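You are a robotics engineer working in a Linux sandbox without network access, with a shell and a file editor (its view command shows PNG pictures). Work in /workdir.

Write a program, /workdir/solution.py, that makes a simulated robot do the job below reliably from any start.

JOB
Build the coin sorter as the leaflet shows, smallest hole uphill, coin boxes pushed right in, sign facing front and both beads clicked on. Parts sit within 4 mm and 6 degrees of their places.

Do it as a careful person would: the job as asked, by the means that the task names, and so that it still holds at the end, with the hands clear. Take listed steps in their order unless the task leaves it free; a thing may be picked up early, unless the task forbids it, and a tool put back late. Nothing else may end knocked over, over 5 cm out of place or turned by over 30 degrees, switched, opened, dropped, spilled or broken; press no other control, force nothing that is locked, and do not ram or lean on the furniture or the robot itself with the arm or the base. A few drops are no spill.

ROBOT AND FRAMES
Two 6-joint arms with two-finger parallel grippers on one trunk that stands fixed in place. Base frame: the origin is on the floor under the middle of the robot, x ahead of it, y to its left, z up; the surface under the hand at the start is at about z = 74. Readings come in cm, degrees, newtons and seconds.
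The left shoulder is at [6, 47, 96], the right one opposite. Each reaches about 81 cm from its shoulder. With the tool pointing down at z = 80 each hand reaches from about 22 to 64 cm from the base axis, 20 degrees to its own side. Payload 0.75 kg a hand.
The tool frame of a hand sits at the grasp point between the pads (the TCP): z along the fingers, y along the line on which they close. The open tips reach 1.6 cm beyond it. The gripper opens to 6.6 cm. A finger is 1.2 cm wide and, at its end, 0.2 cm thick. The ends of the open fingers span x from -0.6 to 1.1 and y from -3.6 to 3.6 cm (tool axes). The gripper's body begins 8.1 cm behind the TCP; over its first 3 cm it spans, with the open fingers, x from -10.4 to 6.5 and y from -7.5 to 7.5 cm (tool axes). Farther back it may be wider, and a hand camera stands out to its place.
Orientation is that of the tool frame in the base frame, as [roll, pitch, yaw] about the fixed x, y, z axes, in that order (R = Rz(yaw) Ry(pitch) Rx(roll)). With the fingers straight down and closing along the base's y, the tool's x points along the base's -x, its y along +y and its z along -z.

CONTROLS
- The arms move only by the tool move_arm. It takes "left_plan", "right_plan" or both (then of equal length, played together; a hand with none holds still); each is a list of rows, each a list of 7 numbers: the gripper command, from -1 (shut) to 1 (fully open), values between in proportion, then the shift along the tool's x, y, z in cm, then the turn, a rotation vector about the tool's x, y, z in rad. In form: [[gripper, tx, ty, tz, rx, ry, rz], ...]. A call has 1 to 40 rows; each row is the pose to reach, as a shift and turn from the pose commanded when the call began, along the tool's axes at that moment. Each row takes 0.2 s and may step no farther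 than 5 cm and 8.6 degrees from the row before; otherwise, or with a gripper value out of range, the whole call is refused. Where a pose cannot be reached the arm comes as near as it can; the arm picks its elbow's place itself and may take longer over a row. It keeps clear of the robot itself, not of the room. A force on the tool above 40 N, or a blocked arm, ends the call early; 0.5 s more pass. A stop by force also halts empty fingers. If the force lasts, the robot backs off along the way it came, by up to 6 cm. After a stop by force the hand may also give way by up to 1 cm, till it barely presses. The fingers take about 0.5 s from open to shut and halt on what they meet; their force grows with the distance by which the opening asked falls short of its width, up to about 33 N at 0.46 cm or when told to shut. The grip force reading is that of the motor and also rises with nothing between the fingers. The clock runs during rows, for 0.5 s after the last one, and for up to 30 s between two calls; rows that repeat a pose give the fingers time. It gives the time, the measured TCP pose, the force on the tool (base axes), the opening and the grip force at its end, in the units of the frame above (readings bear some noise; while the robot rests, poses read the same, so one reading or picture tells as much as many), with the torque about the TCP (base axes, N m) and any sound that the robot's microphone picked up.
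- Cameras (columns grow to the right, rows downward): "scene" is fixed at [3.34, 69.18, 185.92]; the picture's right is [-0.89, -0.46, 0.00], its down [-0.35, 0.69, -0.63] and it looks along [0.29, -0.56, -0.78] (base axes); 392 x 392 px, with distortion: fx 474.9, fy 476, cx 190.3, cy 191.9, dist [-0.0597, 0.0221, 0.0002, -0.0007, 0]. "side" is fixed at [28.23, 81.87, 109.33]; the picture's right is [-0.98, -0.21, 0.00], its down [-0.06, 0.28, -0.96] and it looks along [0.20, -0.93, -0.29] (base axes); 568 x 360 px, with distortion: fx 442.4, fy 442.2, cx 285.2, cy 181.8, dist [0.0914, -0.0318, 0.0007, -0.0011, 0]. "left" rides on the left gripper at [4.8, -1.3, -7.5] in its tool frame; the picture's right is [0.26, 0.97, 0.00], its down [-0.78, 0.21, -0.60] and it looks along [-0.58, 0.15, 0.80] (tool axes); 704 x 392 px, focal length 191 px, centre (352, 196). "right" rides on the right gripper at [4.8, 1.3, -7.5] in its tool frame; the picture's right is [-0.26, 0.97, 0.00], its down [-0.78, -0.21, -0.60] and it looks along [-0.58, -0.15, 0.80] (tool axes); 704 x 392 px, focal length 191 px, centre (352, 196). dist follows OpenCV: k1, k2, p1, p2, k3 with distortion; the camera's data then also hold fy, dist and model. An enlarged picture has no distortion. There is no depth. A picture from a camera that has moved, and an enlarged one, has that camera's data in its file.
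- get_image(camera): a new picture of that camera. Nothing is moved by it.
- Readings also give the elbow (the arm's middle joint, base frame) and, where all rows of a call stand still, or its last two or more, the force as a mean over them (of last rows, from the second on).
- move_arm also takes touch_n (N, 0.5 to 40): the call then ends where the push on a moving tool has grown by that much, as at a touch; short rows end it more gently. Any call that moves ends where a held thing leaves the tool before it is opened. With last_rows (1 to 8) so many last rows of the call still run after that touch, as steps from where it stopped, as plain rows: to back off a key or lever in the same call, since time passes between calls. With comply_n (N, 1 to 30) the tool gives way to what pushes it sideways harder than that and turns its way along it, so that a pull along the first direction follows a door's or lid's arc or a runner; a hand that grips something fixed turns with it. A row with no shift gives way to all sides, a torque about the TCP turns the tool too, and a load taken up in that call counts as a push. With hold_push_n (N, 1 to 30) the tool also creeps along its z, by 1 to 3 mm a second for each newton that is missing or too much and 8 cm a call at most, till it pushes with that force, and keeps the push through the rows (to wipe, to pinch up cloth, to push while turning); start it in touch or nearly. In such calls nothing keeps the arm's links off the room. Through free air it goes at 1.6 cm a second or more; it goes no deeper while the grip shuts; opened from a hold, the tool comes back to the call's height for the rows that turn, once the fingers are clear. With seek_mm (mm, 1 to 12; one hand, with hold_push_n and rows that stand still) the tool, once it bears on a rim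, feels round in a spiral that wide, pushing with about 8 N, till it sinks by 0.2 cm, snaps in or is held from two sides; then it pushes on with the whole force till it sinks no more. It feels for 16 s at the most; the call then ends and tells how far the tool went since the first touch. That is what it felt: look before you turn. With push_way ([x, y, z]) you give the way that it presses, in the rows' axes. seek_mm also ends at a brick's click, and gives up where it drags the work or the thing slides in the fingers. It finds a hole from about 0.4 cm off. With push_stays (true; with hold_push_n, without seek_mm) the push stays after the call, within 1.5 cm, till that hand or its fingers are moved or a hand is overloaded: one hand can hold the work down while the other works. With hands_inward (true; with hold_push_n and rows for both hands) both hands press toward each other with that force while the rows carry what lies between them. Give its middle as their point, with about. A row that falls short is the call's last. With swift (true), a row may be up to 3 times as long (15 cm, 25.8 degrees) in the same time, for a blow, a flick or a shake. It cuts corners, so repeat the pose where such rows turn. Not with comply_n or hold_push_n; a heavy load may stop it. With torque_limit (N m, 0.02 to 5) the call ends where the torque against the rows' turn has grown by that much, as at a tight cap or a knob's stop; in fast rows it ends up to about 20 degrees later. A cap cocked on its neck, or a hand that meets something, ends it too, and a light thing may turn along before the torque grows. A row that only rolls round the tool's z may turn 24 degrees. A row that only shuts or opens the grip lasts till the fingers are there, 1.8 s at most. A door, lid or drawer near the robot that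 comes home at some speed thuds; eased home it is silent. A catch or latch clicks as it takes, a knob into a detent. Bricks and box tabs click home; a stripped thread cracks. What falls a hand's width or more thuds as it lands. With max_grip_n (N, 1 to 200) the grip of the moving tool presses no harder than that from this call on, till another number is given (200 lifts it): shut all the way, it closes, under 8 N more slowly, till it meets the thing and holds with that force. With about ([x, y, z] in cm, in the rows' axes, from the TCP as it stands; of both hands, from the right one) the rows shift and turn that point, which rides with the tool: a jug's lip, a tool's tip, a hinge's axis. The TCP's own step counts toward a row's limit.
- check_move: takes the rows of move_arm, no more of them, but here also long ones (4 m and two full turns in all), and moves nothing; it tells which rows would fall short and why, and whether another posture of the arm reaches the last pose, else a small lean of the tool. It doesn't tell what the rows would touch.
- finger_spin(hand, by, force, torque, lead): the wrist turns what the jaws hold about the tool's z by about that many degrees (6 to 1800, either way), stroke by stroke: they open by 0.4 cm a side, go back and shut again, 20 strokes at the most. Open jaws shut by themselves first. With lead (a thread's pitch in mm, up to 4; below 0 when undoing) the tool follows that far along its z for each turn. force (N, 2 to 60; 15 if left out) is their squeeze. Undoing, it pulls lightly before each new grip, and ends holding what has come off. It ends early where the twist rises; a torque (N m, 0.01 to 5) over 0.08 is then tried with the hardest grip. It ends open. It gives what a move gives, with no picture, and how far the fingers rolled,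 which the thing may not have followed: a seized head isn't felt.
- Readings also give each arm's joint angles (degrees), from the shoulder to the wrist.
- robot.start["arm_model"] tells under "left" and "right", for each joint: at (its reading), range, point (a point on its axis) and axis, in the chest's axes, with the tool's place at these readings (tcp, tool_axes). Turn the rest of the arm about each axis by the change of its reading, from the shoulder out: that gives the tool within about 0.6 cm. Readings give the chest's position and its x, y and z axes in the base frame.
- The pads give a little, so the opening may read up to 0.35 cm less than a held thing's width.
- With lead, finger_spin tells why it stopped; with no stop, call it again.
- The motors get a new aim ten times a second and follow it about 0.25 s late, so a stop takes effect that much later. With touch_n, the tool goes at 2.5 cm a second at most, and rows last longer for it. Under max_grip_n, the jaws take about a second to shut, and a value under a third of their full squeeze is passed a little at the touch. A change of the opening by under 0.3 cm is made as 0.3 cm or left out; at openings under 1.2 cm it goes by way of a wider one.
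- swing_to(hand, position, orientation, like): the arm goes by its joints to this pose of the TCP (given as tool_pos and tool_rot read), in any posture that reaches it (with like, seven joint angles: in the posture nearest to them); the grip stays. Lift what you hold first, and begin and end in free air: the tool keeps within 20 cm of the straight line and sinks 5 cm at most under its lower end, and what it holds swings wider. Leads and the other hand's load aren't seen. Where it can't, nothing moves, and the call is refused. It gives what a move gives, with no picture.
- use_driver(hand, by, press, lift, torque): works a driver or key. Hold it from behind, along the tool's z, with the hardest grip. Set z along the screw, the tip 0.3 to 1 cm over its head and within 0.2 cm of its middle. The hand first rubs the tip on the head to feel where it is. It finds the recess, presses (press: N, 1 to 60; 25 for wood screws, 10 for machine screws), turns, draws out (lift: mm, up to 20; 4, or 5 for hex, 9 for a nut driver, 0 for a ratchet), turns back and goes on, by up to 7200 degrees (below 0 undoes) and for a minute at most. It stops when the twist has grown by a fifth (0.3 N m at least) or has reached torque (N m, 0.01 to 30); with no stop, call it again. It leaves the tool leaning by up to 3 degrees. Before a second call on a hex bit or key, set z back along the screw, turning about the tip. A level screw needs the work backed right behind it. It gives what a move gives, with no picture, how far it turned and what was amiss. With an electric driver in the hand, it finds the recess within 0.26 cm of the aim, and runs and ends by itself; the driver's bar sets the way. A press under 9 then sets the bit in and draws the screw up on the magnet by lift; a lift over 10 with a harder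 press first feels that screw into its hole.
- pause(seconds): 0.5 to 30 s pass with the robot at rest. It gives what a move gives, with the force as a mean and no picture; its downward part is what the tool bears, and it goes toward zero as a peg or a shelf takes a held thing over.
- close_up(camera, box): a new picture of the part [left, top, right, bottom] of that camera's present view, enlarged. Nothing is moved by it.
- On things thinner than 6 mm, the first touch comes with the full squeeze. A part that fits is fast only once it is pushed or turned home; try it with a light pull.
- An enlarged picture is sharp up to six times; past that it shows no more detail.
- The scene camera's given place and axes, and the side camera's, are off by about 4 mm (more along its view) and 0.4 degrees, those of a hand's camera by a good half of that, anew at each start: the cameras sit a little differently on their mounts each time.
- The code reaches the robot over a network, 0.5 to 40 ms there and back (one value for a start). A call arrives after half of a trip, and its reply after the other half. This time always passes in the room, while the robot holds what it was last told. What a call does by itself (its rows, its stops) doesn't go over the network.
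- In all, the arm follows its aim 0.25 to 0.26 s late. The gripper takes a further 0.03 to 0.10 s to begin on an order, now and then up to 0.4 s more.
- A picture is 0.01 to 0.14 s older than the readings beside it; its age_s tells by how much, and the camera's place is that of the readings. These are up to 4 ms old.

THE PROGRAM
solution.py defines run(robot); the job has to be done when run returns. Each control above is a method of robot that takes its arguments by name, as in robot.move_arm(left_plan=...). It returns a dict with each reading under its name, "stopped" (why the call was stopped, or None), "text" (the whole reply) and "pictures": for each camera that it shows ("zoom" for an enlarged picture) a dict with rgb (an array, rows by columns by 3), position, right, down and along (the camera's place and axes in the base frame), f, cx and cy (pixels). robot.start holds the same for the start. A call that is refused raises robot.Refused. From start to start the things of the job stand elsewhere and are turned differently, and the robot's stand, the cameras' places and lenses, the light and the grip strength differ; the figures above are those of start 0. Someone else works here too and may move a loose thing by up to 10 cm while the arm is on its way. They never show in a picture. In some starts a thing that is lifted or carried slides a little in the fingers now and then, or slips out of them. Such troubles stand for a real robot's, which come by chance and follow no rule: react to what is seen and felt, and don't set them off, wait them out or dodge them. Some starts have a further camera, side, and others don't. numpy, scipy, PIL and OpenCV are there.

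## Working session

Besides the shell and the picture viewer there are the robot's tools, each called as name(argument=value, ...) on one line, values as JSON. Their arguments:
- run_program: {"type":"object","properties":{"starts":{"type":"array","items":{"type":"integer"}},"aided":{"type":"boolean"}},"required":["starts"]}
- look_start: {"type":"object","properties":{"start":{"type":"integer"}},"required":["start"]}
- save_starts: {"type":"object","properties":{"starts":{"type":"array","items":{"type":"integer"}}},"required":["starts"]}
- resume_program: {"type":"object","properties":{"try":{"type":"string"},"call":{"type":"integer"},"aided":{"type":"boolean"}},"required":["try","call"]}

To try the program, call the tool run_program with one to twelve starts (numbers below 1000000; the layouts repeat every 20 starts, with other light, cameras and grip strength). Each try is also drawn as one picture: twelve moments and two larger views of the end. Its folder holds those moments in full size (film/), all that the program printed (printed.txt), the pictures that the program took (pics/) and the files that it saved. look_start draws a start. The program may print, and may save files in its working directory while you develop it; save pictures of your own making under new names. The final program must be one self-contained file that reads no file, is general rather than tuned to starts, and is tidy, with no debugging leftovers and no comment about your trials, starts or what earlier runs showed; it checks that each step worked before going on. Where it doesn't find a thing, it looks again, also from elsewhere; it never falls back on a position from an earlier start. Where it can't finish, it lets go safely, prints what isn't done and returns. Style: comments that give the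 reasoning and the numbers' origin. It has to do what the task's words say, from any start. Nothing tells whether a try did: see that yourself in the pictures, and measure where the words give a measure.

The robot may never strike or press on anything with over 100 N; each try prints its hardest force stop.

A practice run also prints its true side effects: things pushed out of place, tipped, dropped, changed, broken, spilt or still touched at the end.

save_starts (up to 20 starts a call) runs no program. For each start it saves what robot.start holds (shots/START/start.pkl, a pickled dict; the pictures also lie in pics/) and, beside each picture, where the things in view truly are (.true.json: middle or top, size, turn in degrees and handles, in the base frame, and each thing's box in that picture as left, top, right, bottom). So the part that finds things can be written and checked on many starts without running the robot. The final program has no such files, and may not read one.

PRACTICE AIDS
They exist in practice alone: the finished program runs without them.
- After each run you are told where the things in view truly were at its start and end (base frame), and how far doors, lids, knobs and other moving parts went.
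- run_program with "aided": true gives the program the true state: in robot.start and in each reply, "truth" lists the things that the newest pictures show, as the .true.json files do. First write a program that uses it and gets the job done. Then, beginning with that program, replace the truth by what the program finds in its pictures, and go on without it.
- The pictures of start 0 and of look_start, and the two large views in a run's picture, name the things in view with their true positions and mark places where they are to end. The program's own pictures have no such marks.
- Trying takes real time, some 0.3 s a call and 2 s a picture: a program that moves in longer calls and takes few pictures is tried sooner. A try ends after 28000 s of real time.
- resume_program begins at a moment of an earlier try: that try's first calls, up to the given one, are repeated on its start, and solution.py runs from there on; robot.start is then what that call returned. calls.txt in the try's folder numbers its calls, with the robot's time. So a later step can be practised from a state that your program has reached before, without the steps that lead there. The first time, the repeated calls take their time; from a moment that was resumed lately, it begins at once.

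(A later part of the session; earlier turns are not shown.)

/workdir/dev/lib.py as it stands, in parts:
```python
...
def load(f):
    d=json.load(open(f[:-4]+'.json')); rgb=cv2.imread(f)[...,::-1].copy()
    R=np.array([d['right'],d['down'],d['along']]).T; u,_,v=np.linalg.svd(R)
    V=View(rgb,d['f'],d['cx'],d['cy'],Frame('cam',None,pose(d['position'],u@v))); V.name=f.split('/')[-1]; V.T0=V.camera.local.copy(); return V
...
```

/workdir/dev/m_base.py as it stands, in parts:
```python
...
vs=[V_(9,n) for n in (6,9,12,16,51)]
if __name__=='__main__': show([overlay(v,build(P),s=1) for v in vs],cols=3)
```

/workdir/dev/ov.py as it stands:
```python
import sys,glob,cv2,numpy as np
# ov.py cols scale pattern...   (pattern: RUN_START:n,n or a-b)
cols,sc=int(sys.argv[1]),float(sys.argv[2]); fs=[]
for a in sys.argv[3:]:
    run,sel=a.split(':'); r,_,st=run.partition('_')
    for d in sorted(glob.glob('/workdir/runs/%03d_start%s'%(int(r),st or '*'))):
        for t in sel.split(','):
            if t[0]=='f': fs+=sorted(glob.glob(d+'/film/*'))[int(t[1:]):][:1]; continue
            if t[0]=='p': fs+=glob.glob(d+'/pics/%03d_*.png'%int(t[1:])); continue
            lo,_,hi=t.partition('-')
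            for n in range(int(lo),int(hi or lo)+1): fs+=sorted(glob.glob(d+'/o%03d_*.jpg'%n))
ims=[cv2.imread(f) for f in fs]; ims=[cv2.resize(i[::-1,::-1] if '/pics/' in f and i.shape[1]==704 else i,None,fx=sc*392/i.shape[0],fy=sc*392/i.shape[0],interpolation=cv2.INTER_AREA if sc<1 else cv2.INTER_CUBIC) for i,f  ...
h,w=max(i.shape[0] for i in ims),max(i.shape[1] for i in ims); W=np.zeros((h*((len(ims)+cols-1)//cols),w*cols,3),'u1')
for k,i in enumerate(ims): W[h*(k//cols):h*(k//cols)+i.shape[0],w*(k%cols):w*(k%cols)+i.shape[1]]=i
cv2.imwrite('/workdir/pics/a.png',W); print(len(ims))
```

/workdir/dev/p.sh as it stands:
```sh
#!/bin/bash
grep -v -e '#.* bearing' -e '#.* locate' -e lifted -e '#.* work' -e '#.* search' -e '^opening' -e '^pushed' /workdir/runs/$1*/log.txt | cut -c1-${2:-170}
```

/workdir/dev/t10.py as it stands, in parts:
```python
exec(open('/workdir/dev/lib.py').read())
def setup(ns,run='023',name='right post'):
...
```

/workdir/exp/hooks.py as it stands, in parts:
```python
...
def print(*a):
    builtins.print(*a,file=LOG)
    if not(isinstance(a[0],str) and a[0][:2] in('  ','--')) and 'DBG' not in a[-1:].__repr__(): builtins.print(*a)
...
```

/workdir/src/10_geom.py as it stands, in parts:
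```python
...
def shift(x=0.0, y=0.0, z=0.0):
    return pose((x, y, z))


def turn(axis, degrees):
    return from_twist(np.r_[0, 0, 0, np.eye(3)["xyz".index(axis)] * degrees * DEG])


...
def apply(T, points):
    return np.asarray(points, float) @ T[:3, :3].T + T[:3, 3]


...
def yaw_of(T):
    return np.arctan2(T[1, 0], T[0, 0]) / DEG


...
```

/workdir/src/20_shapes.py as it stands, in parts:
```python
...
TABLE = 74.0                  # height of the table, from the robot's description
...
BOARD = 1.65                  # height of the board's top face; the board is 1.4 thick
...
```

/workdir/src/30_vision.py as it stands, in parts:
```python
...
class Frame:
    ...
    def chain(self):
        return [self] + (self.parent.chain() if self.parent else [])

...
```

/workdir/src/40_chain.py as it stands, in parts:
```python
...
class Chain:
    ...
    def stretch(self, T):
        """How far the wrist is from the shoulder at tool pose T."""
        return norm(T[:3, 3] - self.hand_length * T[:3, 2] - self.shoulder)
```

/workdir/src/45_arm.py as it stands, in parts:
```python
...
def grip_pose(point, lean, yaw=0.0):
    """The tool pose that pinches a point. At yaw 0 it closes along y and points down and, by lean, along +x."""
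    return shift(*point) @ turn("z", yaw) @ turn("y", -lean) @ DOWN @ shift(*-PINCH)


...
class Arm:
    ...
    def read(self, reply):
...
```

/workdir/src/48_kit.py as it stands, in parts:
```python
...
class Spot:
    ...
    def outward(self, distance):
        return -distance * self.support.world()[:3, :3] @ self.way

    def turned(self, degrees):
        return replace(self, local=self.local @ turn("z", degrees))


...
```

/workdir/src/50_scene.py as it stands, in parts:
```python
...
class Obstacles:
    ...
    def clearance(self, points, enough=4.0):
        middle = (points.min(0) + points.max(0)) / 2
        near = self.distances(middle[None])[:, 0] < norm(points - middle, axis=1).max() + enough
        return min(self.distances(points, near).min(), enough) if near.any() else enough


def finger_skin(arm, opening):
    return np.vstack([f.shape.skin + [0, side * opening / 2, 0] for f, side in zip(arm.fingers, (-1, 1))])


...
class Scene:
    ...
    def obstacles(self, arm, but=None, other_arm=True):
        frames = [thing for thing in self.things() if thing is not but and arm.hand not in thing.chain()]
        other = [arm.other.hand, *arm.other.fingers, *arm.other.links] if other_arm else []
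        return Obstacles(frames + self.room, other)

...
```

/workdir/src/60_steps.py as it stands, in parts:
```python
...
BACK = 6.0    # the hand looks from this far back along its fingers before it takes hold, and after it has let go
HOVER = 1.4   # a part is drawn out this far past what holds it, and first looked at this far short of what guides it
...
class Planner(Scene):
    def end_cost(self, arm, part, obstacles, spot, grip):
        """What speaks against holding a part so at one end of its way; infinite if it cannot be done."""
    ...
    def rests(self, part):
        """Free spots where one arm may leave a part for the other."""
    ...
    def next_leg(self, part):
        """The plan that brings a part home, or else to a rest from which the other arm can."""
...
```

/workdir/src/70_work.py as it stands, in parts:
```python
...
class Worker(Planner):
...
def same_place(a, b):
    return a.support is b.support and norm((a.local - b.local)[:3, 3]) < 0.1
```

View /workdir/pics/a.png

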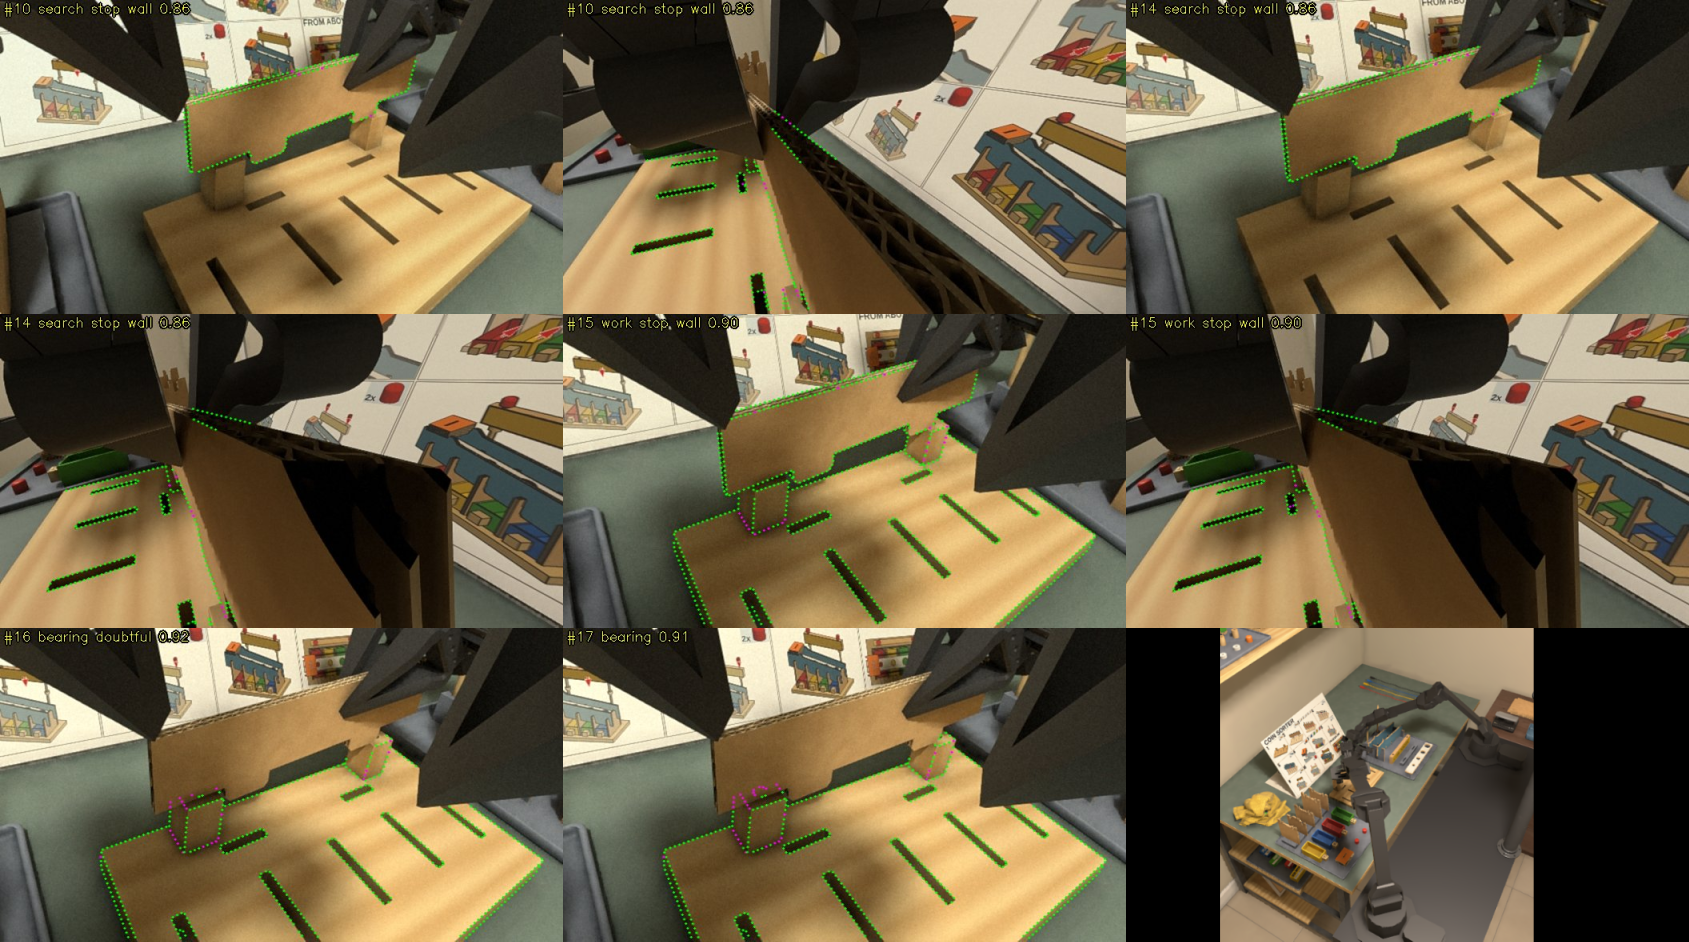

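```bash
cd /workdir; dev/p.sh 026_start4 130 | sed -n '1,140p' | grep -v -e stations -e 'pinch miss' -e '^seen' -e checkpoint| head -90; grep -n -A3 -e '#216' -e '#27[0-9]' runs/026_start7/log.txt | cut -c1-200 | tail -22
```

```text
camera [ 0.14 0.06 0.07 -0.04 -0.11 -0.24] (np.float64(0.9358616910516697), np.float64(322.0))
camera [-0.06 0.03 -0.06 0.15 -0.08 -0.2 ] (np.float64(0.907299892204866), np.float64(305.0))
  #0 find right tray 0.82/641 right t[ 2.85 4.39 -0.  0.  0.  -0.03] right h[-0.04 -0.09 -0.32 0.47 -0.39 -0.12]
  #1 find board 0.97/213 board[ 3.35 3.52 -0.  0.  0.  0.11] right h[ 0.08 -0.05 -0.05 0.4 -0.36 -0.05]
  #2 find board 0.93/202 board[ 0.02 0.06 -0.  -0.  0.  0.29] left ha[-0.59 -0.51 -0.35 -0.01 0.48 4.87]
  #3 find left tray 0.84/678 left tr[ 2.64 3.75 -0.  -0.  -0.  1.02] left ha[ 0.  -0.09 -0.09 -0.01 0.77 0.37]
  #8 board moved 0.87/443 board[ 0.15 0.24 0.  0.  -0.  -1.18] right h[ 0.2  0.5 -0.15 -0.29 0.04 0.05]
board [49.65 -6.18 75.65 0.  -0.  -1.18]
== stop wall right lean 35 [ 0.  -2.5  3.4] to [5.05 0.   0.  ]
settled [0.02 0.07 0.05]
 in 0.77 [0.09 0.11 0.19]
 in 0.0 [0.14 0.13 0.96]
settled [-0.01 -0.01  0.09]
 in 0.77 [-0.06 -0.05  0.  ]
 in 0.0 [0.09 0.   0.01]
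left at [ 0.03 0.07 -0.01 0.41 0.46 -0.08]
== rib 5 left lean 55 [0.   0.   5.49] to [0.  5.2 0. ]
settled [ 0.01  0.01 -0.06]
 in 0.77 [-0.02  0.   -0.02]
 in 0.0 [ 0.02 -0.03  0.06]
left at [ 0.08 -0.03 -0.01 0.05 0.25 0.09]
== rib 5 right lean 50 [0.   0.   5.49] to [  0.  -10.4   0. ]
settled [0.07 0.01 0.11]
 in 0.77 [-0.06 -0.   -0.02]
 in 0.0 [0.05 0.05 0.05]
left at [ 0.02 -0.06 -0.01 -0.49 -0.1  0.22]
== rib 4 left lean 55 [0.  0.  6.4] to [0.  5.2 0. ]
settled [ 0.03 -0.01 -0.  ]
 in 0.77 [ 0.2  -0.12  0.35]
settled [ 0.06 -0.01  0.11]
 in 0.77 [ 0.18 -0.25  0.52]
settled [ 0.31 -0.02  0.07]
 in 0.77 [ 0.33 -0.03  0.39]
settled [-0.34  0.02  0.1 ]
 in 0.77 [-0.32 -0.06  0.49]
settled [ 0.06  0.1  -0.11]
 in 0.77 [-0.01  0.02 -0.04]
 in 0.0 [-0.01  0.06  0.16]
left at [ 0.04 0.03 -0.01 0.49 0.03 -0.03]
== rib 4 right lean 50 [0.  0.  6.4] to [ 0.  -5.2  0. ]
settled [0.02 0.02 0.05]
 in 0.77 [ 0.02 -0.01  0.13]
 in 0.0 [-0.06 -0.05 -0.02]
left at [ 0.03 -0.02 -0.01 -0.38 -0.14 0.15]
== rib 3 left lean 55 [0.   0.   7.32] to [0.  5.2 0. ]
settled [-0.08  0.01 -0.09]
 in 0.77 [ 0.24 -0.31  0.49]
settled [-0.04 -0.   -0.04]
 in 0.77 [ 0.01 -0.04  0.18]
 in 0.0 [ 0.21 -0.14  0.94]
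settled [ 0.34 -0.01 -0.13]
 in 0.77 [ 0.38 -0.11  0.46]
settled [-0.36 -0.02  0.11]
 in 0.77 [-0.16  0.03  0.3 ]
 in 0.0 [-0.01  0.12  0.17]
left at [ 0.06 -0.02 -0.01 0.08 -0.02 -0.34]
== rib 3 right lean 50 [0.   0.   7.32] to [0. 0. 0.]
settled [ 0.05 -0.01  0.05]
 in 0.77 [0.18 0.02 0.25]
 in 0.0 [ 0.02 -0.08  0.01]
left at [ 0.06 -0.  -0.01 -0.42 0.67 0.18]
== rib 2 left lean 55 [0.   0.   8.24] to [0.  5.2 0. ]
settled [ 0.07  0.   -0.09]
 in 0.77 [0.02 0.06 0.09]
 in 0.0 [-0.    0.11  0.01]
left at [-0.02 -0.01 -0.01 0.79 0.03 -0.08]
== rib 1 left lean 35 [0.   0.   9.15] to [ 0.  10.4  0. ]
settled [-0.03 -0.02 -0.02]
 in 0.77 [ 0.11 -0.03  0.05]
 in 0.0 [ 0.09 -0.01  0.11]
left at [ 0.05 -0.01 -0.02 -0.45 0.03 0.07]
== ramp right lean 25 [0.   0.9  0.45] to [0.   1.78 9.09]
settled [-0.01  0.03  0.1 ]
 in 0.6 [-0.08 -0.03 -0.1 ]
 in 0.0 [0.13 0.03 0.1 ]
left at [ 0.07 0.  0.02 -0.17 -0.45 0.07]
== back rail right lean 30 [ 0.   -2.6   2.59] to [2.9  0.   7.92]
settled [-0.01  0.02 -0.06]
 in 3.1 [-0.03 -0.02  0.07]
 in 2.07 [-0.04 -0.07  0.07]
 in 1.03 [-0.07 -0.03 -0.25]
 in 0.0 [0.02 0.07 0.06]
left at [ 0.03 -0.02 0.03 -0.91 -0.02 -0.06]
== front rail right lean 20 [ 0.   -7.8   1.67] to [-2.9   0.    7.92]
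settled [-0.01  0.05 -0.06]
 in 3.1 [-0.11 -0.    0.06]
 in 2.07 [-0.14  0.02 -0.01]
 in 1.03 [-0.06 -0.01 -0.05]
 in 0.0 [0.04 0.03 0.08]
left at [ 0.04 0.03 0.01 -0.67 0.58 -0.21]
374:  #216 bearing doubtful 0.60/456 left ha[-0.01 0.04 -0.02 -0.07 0.02 -0. ] left tr[ 0. -0. -0. -0. -0. -0.]
375-  #217 bearing 0.60/457 left ha[-0.01 0.  -0.02 -0.05 0.02 0.03] left tr[ 0.02 -0.05 -0.  -0.  -0.  -0.04]
376-  #218 locate green box 0.60/446 left ha[-0.  -0.  -0.02 -0.02 0.02 -0.05] green b[ 0.04 0.02 -0.01 0.15 0.25 0.2 ] green box 0.86/172
377-pinch miss [-0.04 -0.02  0.04]
--
460:  #270 work green box 0.83/1573 right h[-0.  0.02 0.01 0.05 -0.04 -0. ] pads[ 0.01 -0.  -0.  0.08 0.02 0.08] green box 0.74/183
461-seen [ 0.17 0.03 0.16 0.18 -0.47 -0.68]
462:  #271 bearing 0.67/876 right h[-0.02 0.  0.01 0.06 0.31 0.07] board[-0.  -0.  -0.  -0.  -0.  0.01]
463:  #272 locate green box 0.75/846 right h[ 0.01 -0.01 -0.01 -0.01 -0.08 -0.01] green b[ 0.08 0.09 0.01 -0.28 -0.21 -0.42] green box 0.79/158
464-left at [ 0.08 0.09 0.01 -0.28 -0.21 -0.42]
465--- checkpoint 562 clock 949 cpu 95
466-== blue box left lean 40 [-5.5  0.   1.7] to [0.25 7.8  0.  ]
467:  #273 bearing doubtful 0.53/657 left ha[ 0.08 0.09 -0.16 -0.04 0.27 -0.33] left tr[ 0.  -0.  -0.  0.  -0.  -0.01]
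468:  #274 bearing 0.53/659 left ha[-0.02 0.03 -0.08 0.09 0.27 -0.17] left tr[ 0.11 -0.09 -0.  0.  -0.  -0.22]
469:  #275 locate blue box 0.53/657 left ha[-0.02 -0.01 0.  -0.06 0.05 -0.11] blue bo[ 0.02 0.02 0.01 -0.28 -0.  0.33] blue box 0.86/154
470:  #276 bearing doubtful 0.52/438 left ha[ 0.02 0.06 -0.01 0.6 -0.11 -0.09] left tr[ 0.  -0.  0.  0.  0.  0.02]
471:  #277 bearing 0.52/467 left ha[ 0.01 0.  0.01 -0.24 0.07 0.19] left tr[-0.01 -0.01 0.  -0.  -0.  -0.05]
472-TROUBLE the left tray is not where it was
```

```bash
cd /workdir; python3 dev/ov.py 3 0.8 26_5:43,42,47,46,51,50 26_7:216,218,273
```

```text
9
```

View /workdir/pics/a.png

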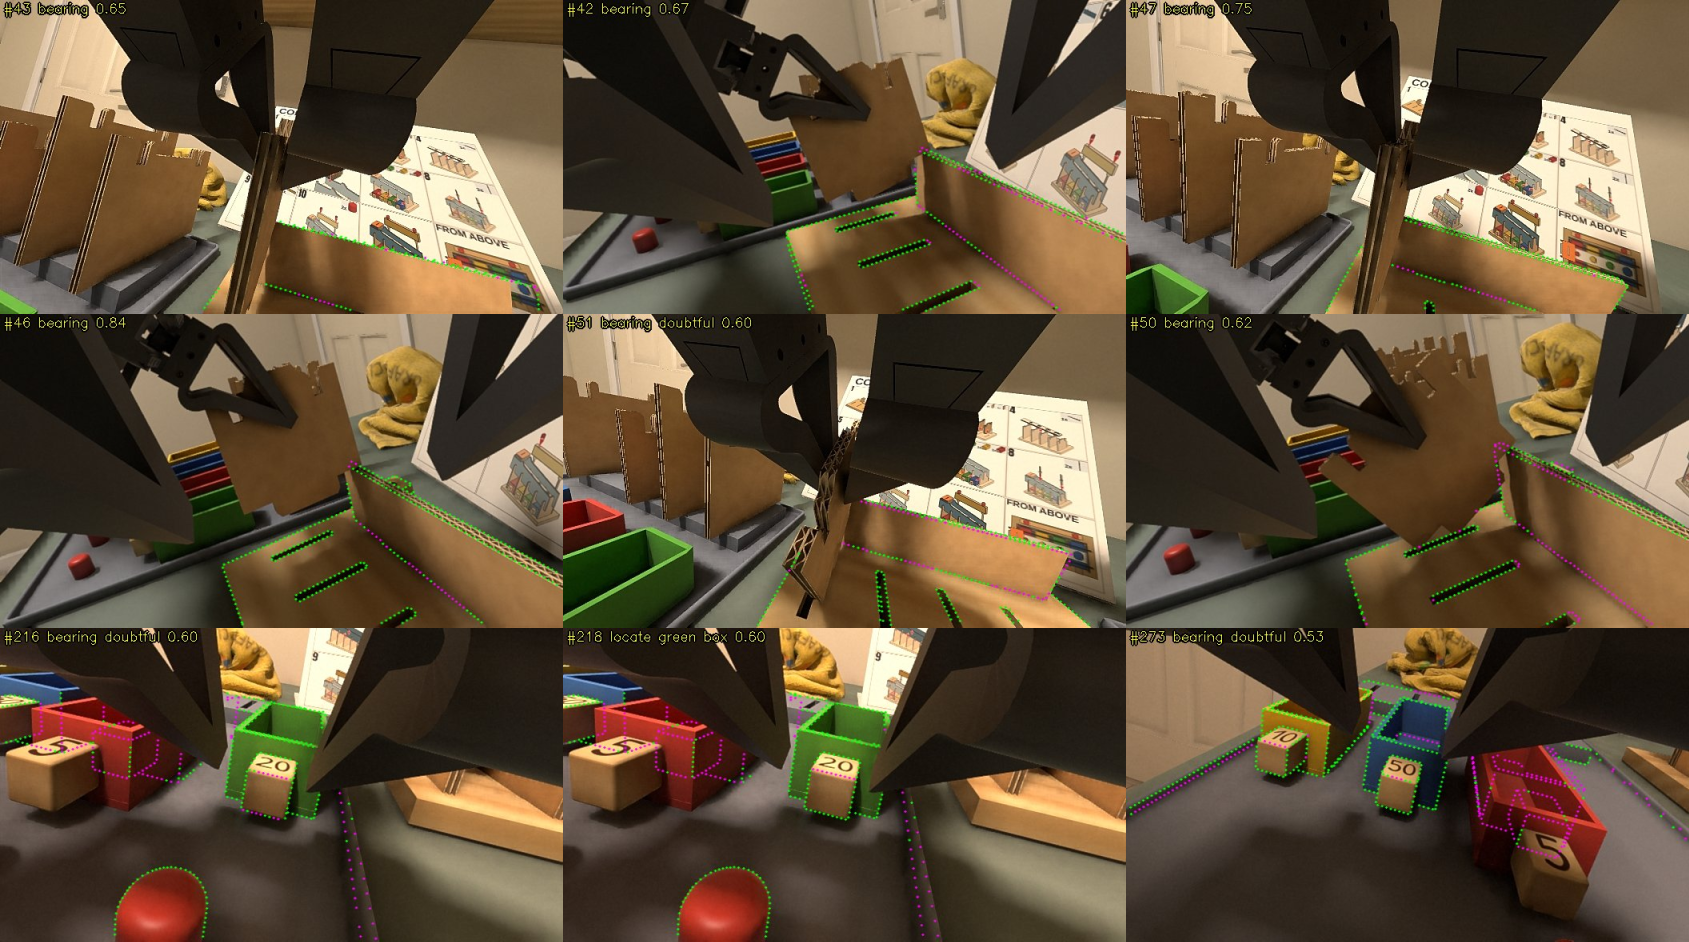

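```bash
cd /workdir; cat dev/lib.py | head -40; ls shots | tr '\n' ' '; python3 - <<'E'
import json,glob
for s in range(20):
    fs=sorted(glob.glob('shots/%d/**/*.true.json'%s,recursive=True)); T={}
    for f in fs:
        d=json.load(open(f)); d=d if isinstance(d,list) else d.get('things',d)
        for t in d: T[t['name']]=t
    if s==0: print([(k,v.get('middle',v.get('top'))) for k,v in T.items()])
    print(s,[(k[:12],[round(x,1) for x in v.get('middle',v.get('top'))[:2]],v.get('turn')) for k,v in T.items() if 'box' in k or 'tray' in k])
E
```

```text
import json,glob,sys,time,pickle
for _f in sorted(glob.glob('/workdir/src/[1-8]*.py')): exec(compile(open(_f).read(),_f,'exec'))
np.set_printoptions(precision=3,suppress=True,linewidth=170)
def load(f):
    d=json.load(open(f[:-4]+'.json')); rgb=cv2.imread(f)[...,::-1].copy()
    R=np.array([d['right'],d['down'],d['along']]).T; u,_,v=np.linalg.svd(R)
    V=View(rgb,d['f'],d['cx'],d['cy'],Frame('cam',None,pose(d['position'],u@v))); V.name=f.split('/')[-1]; V.T0=V.camera.local.copy(); return V
def V_(run,n): return load(sorted(glob.glob('/workdir/runs/%03d*/pics/%03d_*.png'%(run,n)))[0])
def show(ims,out='pics/a.png',cols=2):
    h=max(i.shape[0] for i in ims); w=max(i.shape[1] for i in ims)
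    W=np.zeros((h*((len(ims)+cols-1)//cols),w*cols,3),np.uint8)
    for k,i in enumerate(ims): W[h*(k//cols):h*(k//cols)+i.shape[0],w*(k%cols):w*(k%cols)+i.shape[1]]=i
    cv2.imwrite('/workdir/'+out,W[...,::-1])
def overlay(view,drawn,counted=None,s=1.5,rot=True,text=''):
    view.render(drawn); im=cv2.resize(view.rgb,None,fx=s,fy=s,interpolation=cv2.INTER_CUBIC)
    for fr in (drawn if counted is None else counted):
        e=view.edge_points(fr)
        if not len(e.points): continue
        px=view.pixel_of(apply(fr.world(),e.points)); pl,q=view.edge_candidates(e,3)
        hit=np.max(q*np.exp(-.5*((pl-np.sum(px*e.normal,1)[:,None])/1.2)**2),1)
        for p,h in zip(px,hit):
            cv2.circle(im,tuple(np.rint(((p+.5)*s-.5)*16).astype(int)),16,(0,255,0) if h>.3 else (255,0,255),-1,cv2.LINE_AA,4)
    if rot and view.width==704: im=im[::-1,::-1].copy()
    cv2.putText(im,getattr(view,'name','')+' '+text,(4,14),0,.5,(255,255,0))
    return im
def rectify(view,T,ur,vr,s=50,grid=1):
    U,V=np.meshgrid(np.arange(ur[0],ur[1],1/s),np.arange(vr[1],vr[0],-1/s))
    q=view.pixel_of(apply(T,np.stack([U,V,0*U],-1))).astype('f4')
    im=cv2.remap(view.rgb,q[...,0],q[...,1],cv2.INTER_CUBIC); ov=im.copy()
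    for u in range(int(np.ceil(ur[0])),int(ur[1])+1,grid):
        x=int(round((u-ur[0])*s)); cv2.line(ov,(x,0),(x,9999),(0,255,255),1); cv2.putText(im,str(u),(x+2,12),0,.4,(255,255,255))
    for v in range(int(np.ceil(vr[0])),int(vr[1])+1,grid):
        y=int(round((vr[1]-v)*s)); cv2.line(ov,(0,y),(9999,y),(0,255,255),1); cv2.putText(im,str(v),(2,y-2),0,.4,(255,255,255))
    return cv2.addWeighted(im,.75,ov,.25,0)
def pnp(view,pts,px,rot=True):
    """seed the camera from clicked pixels (in the rotated picture)"""
    from scipy.optimize import least_squares
    px=np.array(px,float); px=[703,391]-px if rot else px; T0=view.camera.local.copy()
    def r(x):
        view.camera.local=T0@from_twist(x); return np.r_[(view.pixel_of(pts)-px).ravel(),x/slack(2,5)]
0 1 10 11 12 13 14 15 16 17 18 19 2 3 4 5 6 7 8 9 [('stop wall', None), ('upright rib', None), ('holed ramp', None), ('side rail', None), ('coin slot block', None), ('coin box', None), ('sign post', None)]Traceback (most recent call last):
  File "<stdin>", line 8, in <module>
TypeError: 'NoneType' object is not subscriptable
```

```bash
cd /workdir; f=$(ls shots/0/pics/*scene*.true.json shots/0/*scene*.true.json 2>/dev/null | head -1); head -c 900 $f; echo; sed -n '40,80p' dev/lib.py
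```

```text
{"time_s": 0.0, "things": [{"name": "stop wall", "centre": [38.4, -37.7, 77.7], "size": [21.4, 0.6, 6.3], "yaw": -85.0, "tilt": 0, "foot_top_z": [74.6, 80.9], "box": [233, 115, 256, 168]}, {"name": "upright rib", "centre": [56.0, 18.7, 81.0], "size": [0.6, 9.2, 12.8], "yaw": -90.0, "tilt": 0, "foot_top_z": [74.6, 87.4], "box": [82, 225, 119, 265]}, {"name": "upright rib", "centre": [56.0, 33.7, 80.5], "size": [0.6, 9.2, 11.9], "yaw": -90.0, "tilt": 0, "foot_top_z": [74.6, 86.5], "box": [46, 273, 86, 310]}, {"name": "upright rib", "centre": [56.0, 13.7, 80.1], "size": [0.6, 9.2, 11.0], "yaw": -90.0, "tilt": 0, "foot_top_z": [74.6, 85.6], "box": [93, 216, 128, 250]}, {"name": "upright rib", "centre": [56.0, 23.7, 79.6], "size": [0.6, 9.2, 10.1], "yaw": -90.0, "tilt": 0, "foot_top_z": [74.6, 84.7], "box": [72, 246, 109, 279]}, {"name": "upright rib", "centre": [56.0, 28.7, 79.6], "size": [0
        view.camera.local=T0@from_twist(x); return np.r_[(view.pixel_of(pts)-px).ravel(),x/slack(2,5)]
    r(least_squares(r,np.zeros(6)).x)
def bundle(views,build,P,free,rounds=((8,4),(5,2.5),(4,1.5),(3,1),(3,.8)),cam=slack(2,5),verbose=True):
    """build(P)->list of frames (world poses); fits cameras and the parameters in free {name:sigma}"""
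    P0=dict(P); names=list(free); Tp=[v.camera.local.copy() for v in views]
    for reach,width in rounds:
        frames=build(P); groups=[]
        for iv,v in enumerate(views):
            v.render(frames+getattr(v,'extra',[]))
            for k,fr in enumerate(frames):
                e=v.edge_points(fr,3.0)
                if len(e.points): groups.append((iv,k,e,*v.edge_candidates(e,reach)))
        for it in range(3):
            def pts(frs,k,e):
                sh=frs[k].shape; en=sh.points[sh.edge_ends[e.index]]
                return apply(frs[k].world(),en[:,0]+e.along[:,None]*(en[:,1]-en[:,0]))
            frs=build(P); alt=[build({**P,n:P[n]+1e-3}) for n in names]
            N=6*len(views)+len(names); st=np.r_[np.tile(1/cam**2,len(views)),[1/free[n]**2 for n in names]]
            dep=np.r_[np.concatenate([to_twist(inv(T)@v.camera.local) for T,v in zip(Tp,views)]),[P[n]-P0[n] for n in names]]
            H=np.diag(st); g=-st*dep
            for iv,k,e,pl,q in groups:
                v=views[iv]; w=pts(frs,k,e); a=np.sum(v.pixel_of(w)*e.normal,1); J=np.zeros((len(a),N))
                for j in range(6):
                    d=np.zeros(6); d[j]=1e-4
                    J[:,6*iv+j]=(np.sum(v.project(apply(inv(v.camera.world()@from_twist(d)),w))*e.normal,1)-a)/1e-4
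                for j in range(len(names)): J[:,6*len(views)+j]=(np.sum(v.pixel_of(pts(alt[j],k,e))*e.normal,1)-a)/1e-3
                gaps=pl-a[:,None]; b=q*np.exp(-.5*(gaps/width)**2); sh=b/(b.sum(1,keepdims=True)+.15); wt=e.weight/(4*width**2)
                H+=J.T@(J*(wt*sh.sum(1))[:,None]); g+=J.T@(wt*np.sum(sh*gaps,1))
            C=inv(H); x=C@g
            for iv,v in enumerate(views): v.camera.local=v.camera.local@from_twist(x[6*iv:6*iv+6])
            for j,n in enumerate(names): P[n]+=x[6*len(views)+j]
    if verbose: print(' '.join('%s=%.3f(%.3f)'%(n,P[n],np.sqrt(C[6*len(views)+j,6*len(views)+j])) for j,n in enumerate(names)))
    return build(P)
def dbg(*a): print(*a)
def tw(t): return np.array2string(np.array(t)*[1,1,1,1/DEG,1/DEG,1/DEG],precision=2,suppress_small=True,max_line_width=200).replace('  ',' ')
_KEYS={}
def pic_by_key(d,key):
    if d not in _KEYS:
        kf=d+'/keys.json'
        try: _KEYS[d]=json.load(open(kf))
        except Exception:
```

```bash
cd /workdir; cat > dev/feas2.py <<'E'
import sys; exec(open('/workdir/dev/lib.py').read())
class R:
    Refused=Exception
    def __init__(s,n): s.start=pickle.load(open('/workdir/shots/%d/start.pkl'%n,'rb'))
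def truth(n):
    T=[]
    for f in sorted(glob.glob('/workdir/shots/%d/**/*.true.json'%n,recursive=True)):
        for t in json.load(open(f))['things']:
            if not any(u['name']==t['name'] and u['centre']==t['centre'] for u in T): T.append(t)
    return T
def world(n):
    W=Worker(R(n)); T=truth(n)
    ribs=np.array([t['centre'] for t in T if t['name']=='upright rib']); wall=[t for t in T if t['name']=='stop wall'][0]
    W.left_tray.local=shift(ribs[:,0].mean()-11,ribs[:,1].mean(),TABLE)
    W.right_tray.local=shift(wall['centre'][0],wall['centre'][1],TABLE)@turn('z',wall['yaw']+90)
    W.board.local=shift(W.left_tray.local[0,3]+3.5,W.left_tray.local[1,3]-29.7,TABLE+BOARD)
    return W
def dry(W):
    out=[]; total=0
    for p in W.parts:
        for leg in range(3):
            if same_place(p.spot,p.home): break
            try: pl=W.next_leg(p)
            except Trouble: out.append('!'+p.name); total+=100; p.parent,p.local,p.spot=p.home.support,p.home.local,p.home; break
            total+=pl.cost; p.parent,p.local,p.spot=pl.target.support,pl.target.local.copy(),pl.target
            if pl.cost>8: out.append('%s:%.0f'%(p.name.replace(' ',''),pl.cost))
    return total,out
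if __name__=='__main__':
    if len(sys.argv)==1:
        for n in range(20):
            W=world(n); print(n,W.left_tray.local[:2,3],W.right_tray.local[:2,3],round(yaw_of(W.right_tray.local)),W.left.chain.shoulder,W.right.chain.shoulder,len(truth(n)))
    else:
        for n in map(int,sys.argv[1].split(',')):
            for x,dy in eval(sys.argv[2]):
                W=world(n); W.board.local[0,3]=x; W.board.local[1,3]+=dy; t=time.time(); c,o=dry(W); print(n,W.board.local[:2,3],round(c),' '.join(o),'(%.0fs)'%(time.time()-t),flush=True)
E
python3 dev/feas2.py; (python3 dev/feas2.py 9 "[(44,0),(46,0),(48,0),(46,2),(48,2)]" & python3 dev/feas2.py 5 "[(45,0),(47,0),(48,0),(49.5,0),(48,2)]"; wait)
```

```text
0 [45.  23.7] [ 38.4 -37.7] 5 [ 6.01 47.   95.99] [  6.01 -47.    95.99] 16
1 [55.  23.7] [ 47.6 -36.7] -3 [ 5.99 47.   96.  ] [  5.99 -47.    96.  ] 16
2 [45.  23.7] [ 38.  -35.7] 0 [ 5.99 47.   95.99] [  5.99 -47.    95.99] 16
3 [55.  23.7] [ 48.  -35.7] 0 [ 5.991 46.982 95.99 ] [  6.029 -47.018  95.99 ] 16
4 [50.  23.7] [ 43.  -35.7] 0 [ 6.01 47.01 96.01] [  6.01 -46.99  96.01] 16
5 [40.  18.7] [ 33.2 -42.7] 3 [ 6.01 46.99 96.  ] [  6.01 -47.01  96.  ] 16
6 [45.  23.7] [ 38.  -35.7] 0 [ 5.99 47.   95.99] [  5.99 -47.    95.99] 16
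7 [45.  23.7] [ 38.  -35.7] 0 [ 6.   47.   96.01] [  6.   -47.    96.01] 16
8 [50.  18.7] [ 43.  -40.7] 0 [ 5.99 46.99 96.01] [  5.99 -47.01  96.01] 16
9 [39.78 13.9 ] [ 33.  -45.7] 0 [ 6.01 47.01 96.  ] [  6.01 -46.99  96.  ] 16
10 [45.  18.7] [ 38.4 -41.5] 6 [ 6.   46.99 96.  ] [  6.   -47.01  96.  ] 16
11 [45.  23.7] [ 37.5 -35.4] -3 [ 5.99 47.01 96.  ] [  5.99 -46.99  96.  ] 16
12 [40.  18.7] [ 32.7 -42.9] 2 [ 6.   47.02 96.  ] [  6.   -46.98  96.  ] 16
13 [45.  23.7] [ 38.  -35.7] 0 [ 6.   47.   95.99] [  6.   -47.    95.99] 16
14 [40.  23.7] [ 32.5 -37.2] -1 [ 5.981 47.002 96.   ] [  6.019 -46.998  96.   ] 16
15 [50.  18.7] [ 42.5 -42.1] -2 [ 6.   47.01 96.01] [  6.   -46.99  96.01] 16
16 [55.  23.7] [ 48.  -35.7] 0 [ 6.   47.01 96.01] [  6.   -46.99  96.01] 16
17 [44.2 24. ] [ 38.  -35.7] 0 [ 6.01 47.   96.  ] [  6.01 -47.    96.  ] 16
18 [45.  18.7] [ 37.8 -40.1] -4 [ 6.01 47.   96.01] [  6.01 -47.    96.01] 16
19 [55.  23.7] [ 48.  -35.7] 0 [ 5.98 47.01 96.  ] [  5.98 -46.99  96.  ] 16
9 [ 44.  -15.8] 449 slotblock:9 !green box !blue box !yellow box !red box (8s)
5 [ 45. -11.] 85 greenbox:12 bluebox:13 yellowbox:12 redbox:9 (9s)
9 [ 46.  -15.8] 78 slotblock:13 (8s)
5 [ 47. -11.] 73 bluebox:8 (8s)
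9 [ 48.  -15.8] 81 slotblock:13 (8s)
5 [ 48. -11.] 76  (8s)
9 [ 46.  -13.8] 70 redbox:10 (7s)
5 [ 49.5 -11. ] 181 !stop wall (8s)
9 [ 48.  -13.8] 74 slotblock:9 redbox:8 (8s)
5 [48. -9.] 74  (8s)
```

```bash
cd /workdir; (python3 dev/feas2.py 0,1,14,17 "[(47,0),(48,0),(49,0)]" & python3 dev/feas2.py 8,10,12,18 "[(47,0),(48,0),(49,0)]"; wait) | sort -n
```

```text
0 [47. -6.] 81 greenbox:8 bluebox:8 (8s)
0 [48. -6.] 74  (8s)
0 [49. -6.] 79 rib3:8 (9s)
1 [47. -6.] 179 !green box bluebox:8 (10s)
1 [48. -6.] 177 !green box (10s)
1 [49. -6.] 93 rib3:8 (11s)
8 [ 47. -11.] 93 bluebox:8 (8s)
8 [ 48. -11.] 80  (8s)
8 [ 49. -11.] 84 rib2:8 (9s)
10 [ 47. -11.] 90 bluebox:8 (9s)
10 [ 48. -11.] 79  (9s)
10 [ 49. -11.] 83  (9s)
12 [ 47. -11.] 73  (8s)
12 [ 48. -11.] 76  (8s)
12 [ 49. -11.] 178 !stop wall (8s)
14 [47. -6.] 80 greenbox:8 bluebox:8 (9s)
14 [48. -6.] 80  (9s)
14 [49. -6.] 180 !stop wall rib3:8 (9s)
17 [47.  -5.7] 81 greenbox:8 bluebox:8 (9s)
17 [48.  -5.7] 73  (9s)
17 [49.  -5.7] 78  (9s)
18 [ 47. -11.] 91 bluebox:8 (9s)
18 [ 48. -11.] 79  (9s)
18 [ 49. -11.] 83  (9s)
```

```bash
cd /workdir; cat > dev/why2.py <<'E'
import sys; sys.argv=sys.argv[:1]+sys.argv[1:]; __name__='x'
exec(open('/workdir/dev/feas2.py').read())
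n,x,dy,name=int(sys.argv[1]),float(sys.argv[2]),float(sys.argv[3]),sys.argv[4]
W=world(n); W.board.local[0,3]=x; W.board.local[1,3]+=dy
for p in W.parts:
    if p.name==name: break
    p.parent,p.local,p.spot=p.home.support,p.home.local,p.home
for arm in W.arms:
  ob=W.obstacles(arm,but=p,other_arm=False)
  for label,spot in [('src',p.spot),('home',p.home)]+[('rest',r) for r in W.rests(p)]:
    row=[]
    for lean in range(5,75,10):
        g=grip_pose(p.how.points[0],lean,p.how.yaw); best=None
        for t in p.how.turns:
            s=spot.turned(t); hold=s.world()@g; poses=hold,hold@shift(z=-BACK),shift(*s.outward(s.engage+HOVER))@hold
            c=W.end_cost(arm,p,ob,s,g); st=max(arm.chain.stretch(T) for T in poses)
            r=(c,st,min(ob.clearance(apply(T,arm.hand.shape.skin)) for T in poses),min(ob.clearance(apply(T,finger_skin(arm,p.how.width+p.how.gap))) for T in poses))
            best=r if best is None or r<best else best
        row.append('%d:%.0f/%.1f/%.1f/%.1f'%(lean,*best))
    print(arm.name,label,spot.world()[:2,3].round(),' '.join(row))
E
python3 dev/why2.py 1 48 0 "green box"; python3 dev/why2.py 12 49 0 "stop wall"
```

```text
left src [55. 14.] 5:inf/53.5/-0.8/1.0 15:inf/50.8/-0.8/0.9 25:inf/48.2/-0.8/0.8 35:inf/46.0/-0.8/0.8 45:inf/44.3/-0.1/0.8 55:inf/43.2/0.6/0.9 65:inf/42.8/-0.1/0.0
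left home [48. -9.] 5:inf/66.1/-0.2/-0.3 15:inf/64.0/0.2/-0.2 25:inf/62.4/1.2/0.1 35:inf/61.0/2.4/0.2 45:inf/60.0/1.7/0.3 55:inf/59.4/0.8/0.4 65:inf/59.2/-1.4/0.4
left rest [ 48. -14.] 5:inf/70.5/-0.2/-0.3 15:inf/68.6/0.2/-0.2 25:inf/67.0/1.8/0.1 35:inf/65.8/2.6/0.2 45:inf/64.8/1.7/0.3 55:inf/64.3/0.8/0.4 65:inf/64.1/-1.4/0.4
left rest [48. -3.] 5:inf/61.8/-0.2/-0.3 15:inf/59.6/0.0/-0.2 25:inf/57.8/0.5/0.1 35:5/56.3/2.2/0.2 45:3/55.2/1.7/0.3 55:6/54.5/0.8/0.4 65:inf/54.4/-1.4/0.4
left rest [48.  2.] 5:inf/57.6/-0.9/-0.3 15:inf/55.2/-0.0/-0.2 25:inf/53.3/0.5/0.1 35:3/51.7/1.8/0.2 45:3/50.5/1.7/0.3 55:6/49.8/0.8/0.4 65:inf/49.6/-1.4/0.4
right src [55. 14.] 5:inf/73.5/-0.8/1.0 15:inf/71.5/-0.8/0.9 25:inf/69.7/-0.8/0.8 35:inf/68.2/-0.8/0.8 45:inf/67.1/-0.1/0.8 55:inf/66.4/0.6/0.9 65:inf/66.1/-0.1/0.0
right home [48. -9.] 5:inf/52.4/-0.2/-0.3 15:inf/49.8/0.2/-0.2 25:inf/47.7/1.2/0.1 35:3/45.9/2.4/0.2 45:3/44.5/1.7/0.3 55:6/43.7/0.8/0.4 65:inf/43.5/-1.4/0.4
right rest [ 48. -14.] 5:inf/48.8/-0.2/-0.3 15:inf/45.9/0.2/-0.2 25:inf/43.6/1.8/0.1 35:3/41.6/2.6/0.2 45:3/40.1/1.7/0.3 55:6/39.2/0.8/0.4 65:inf/38.9/-1.4/0.4
right rest [48. -3.] 5:inf/56.4/-0.2/-0.3 15:inf/53.9/0.0/-0.2 25:inf/52.0/0.5/0.1 35:3/50.3/2.2/0.2 45:3/49.1/1.7/0.3 55:6/48.3/0.8/0.4 65:inf/48.1/-1.4/0.4
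right rest [48.  2.] 5:inf/60.5/-0.9/-0.3 15:inf/58.2/-0.0/-0.2 25:inf/56.4/0.5/0.1 35:4/54.9/1.8/0.2 45:3/53.8/1.7/0.3 55:6/53.1/0.8/0.4 65:inf/52.9/-1.4/0.4
left src [ 33. -43.] 5:inf/92.6/4.0/2.2 15:inf/89.1/3.4/2.2 25:inf/85.7/3.0/2.1 35:inf/82.6/2.8/1.9 45:inf/79.8/2.1/1.7 55:inf/77.7/1.0/1.4 65:inf/76.1/1.0/0.5
left home [ 54. -11.] 5:inf/74.5/1.7/2.7 15:inf/71.8/0.9/2.6 25:inf/69.2/-0.0/2.5 35:inf/66.8/-0.0/2.5 45:inf/64.8/-0.0/2.3 55:inf/63.4/-0.0/1.3 65:inf/62.5/-0.1/0.2
right src [ 33. -43.] 5:0/28.7/4.0/2.2 15:0/28.6/3.4/2.2 25:0/29.0/3.0/2.1 35:0/29.9/2.8/1.9 45:0/31.1/2.8/1.7 55:0/32.7/2.8/1.4 65:2/34.5/1.4/0.5
right home [ 54. -11.] 5:inf/59.7/1.7/2.7 15:6/57.4/0.9/2.6 25:inf/55.6/-0.0/2.5 35:inf/53.9/-0.0/2.5 45:inf/52.7/-0.0/2.3 55:inf/51.9/-0.0/1.3 65:inf/51.6/-0.0/0.2
```

```bash
cd /workdir; sed -n '80,100p' dev/lib.py; cat > /tmp/hue.py <<'E'
__name__='x'; import sys; exec(open('/workdir/dev/feas2.py').read())
for n in range(20):
    T=truth(n); ribs=sorted((t['centre'][1],t['size'][2]) for t in T if t['name']=='upright rib')
    f=glob.glob('/workdir/shots/%d/**/*scene.png'%n,recursive=True)[0]; im=cv2.imread(f); hsv=cv2.cvtColor(im,cv2.COLOR_BGR2HSV_FULL)
    out=[]
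    for t in sorted(json.load(open(f[:-4]+'.true.json'))['things'],key=lambda t:t['centre'][1]):
        if t['name']=='coin box':
            l,tp,r,b=t['box']; cx,cy=(l+r)//2,(tp+b)//2; h=hsv[cy-3:cy+4,cx-3:cx+4].reshape(-1,3); out.append(int((np.median((h[:,0].astype(int)+40)%256)-40)*360/256))
    print(n,[h for _,h in ribs],out)
E
python3 /tmp/hue.py
```

```text
        except Exception:
            _KEYS[d]={str(int(cv2.imread(f)[::7,::7].astype(int).sum())):f for f in glob.glob(d+'/pics/*.png')}; json.dump(_KEYS[d],open(kf,'w'))
    return _KEYS[d][str(key)]
def load_fit(run,n):
    """views of a saved fit, each with .drawn/.counted frames in world poses (frames shared by name)"""
    d=sorted(glob.glob('/workdir/runs/%s*'%run))[0]; rec=pickle.load(open(d+'/fit%03d.pkl'%n,'rb'))
    L,R,B=Frame('left tray',shape=left_tray_shape()),Frame('right tray',shape=right_tray_shape()),Frame('board',shape=board_shape())
    shapes={f.name:f.shape for f in [L,R,B]+kit(L,R,B)}; shapes.update({'left hand':hand_shape(-1.3),'right hand':hand_shape(1.3),'link':plain_block((-3.5,3.5),(-3.5,3.5),(-3,33))})
    fs=[finger_shape(-1),finger_shape(1)]; F={}; views=[]
    for key,cam,drawn,counted in rec['views']:
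        v=load(pic_by_key(d,key)); v.read=v.camera.local.copy(); v.camera.local=cam; v.drawn=[]; k=0
        for name,T in drawn:
            if name=='finger': v.drawn.append(Frame(name,None,T,fs[k%2])); k+=1
            elif name=='link': v.drawn.append(Frame(name,None,T,shapes[name]))
            else: v.drawn.append(F.setdefault(name,Frame(name,None,T,shapes[name])))
        v.counted=[F[c] for c in counted if c in F]; views.append(v)
    return rec['what'],views,F
0 [11.0, 12.8, 10.1, 10.0, 11.9] [95, 5, 216, 42]
1 [11.0, 12.8, 10.1, 10.0, 11.9] [94, 5, 217, 37]
2 [11.0, 12.8, 10.1, 10.0, 11.9] [97, 5, 216, 40]
3 [11.0, 12.8, 10.1, 10.0, 11.9] [95, 5, 217, 40]
4 [11.0, 12.8, 10.1, 10.0, 11.9] [94, 7, 216, 40]
5 [11.0, 12.8, 10.1, 10.0, 11.9] [97, 5, 213, 42]
6 [11.0, 12.8, 10.1, 10.0, 11.9] [98, 4, 217, 40]
7 [11.0, 12.8, 10.1, 10.0, 11.9] [95, 5, 216, 40]
8 [11.0, 12.8, 10.1, 10.0, 11.9] [94, 5, 216, 39]
9 [11.0, 12.8, 10.1, 10.0, 11.9] [91, 5, 219, 37]
10 [11.0, 12.8, 10.1, 10.0, 11.9] [94, 5, 217, 49]
11 [11.0, 12.8, 10.1, 10.0, 11.9] [91, 5, 217, 37]
12 [11.0, 12.8, 10.1, 10.0, 11.9] [98, 4, 220, 37]Traceback (most recent call last):
  File "/tmp/hue.py", line 8, in <module>
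    l,tp,r,b=t['box']; cx,cy=(l+r)//2,(tp+b)//2; h=hsv[cy-3:cy+4,cx-3:cx+4].reshape(-1,3); out.append(int((np.median((h[:,0].astype(int)+40)%256)-40)*360/256))
             ~^^^^^^^
KeyError: 'box'
```

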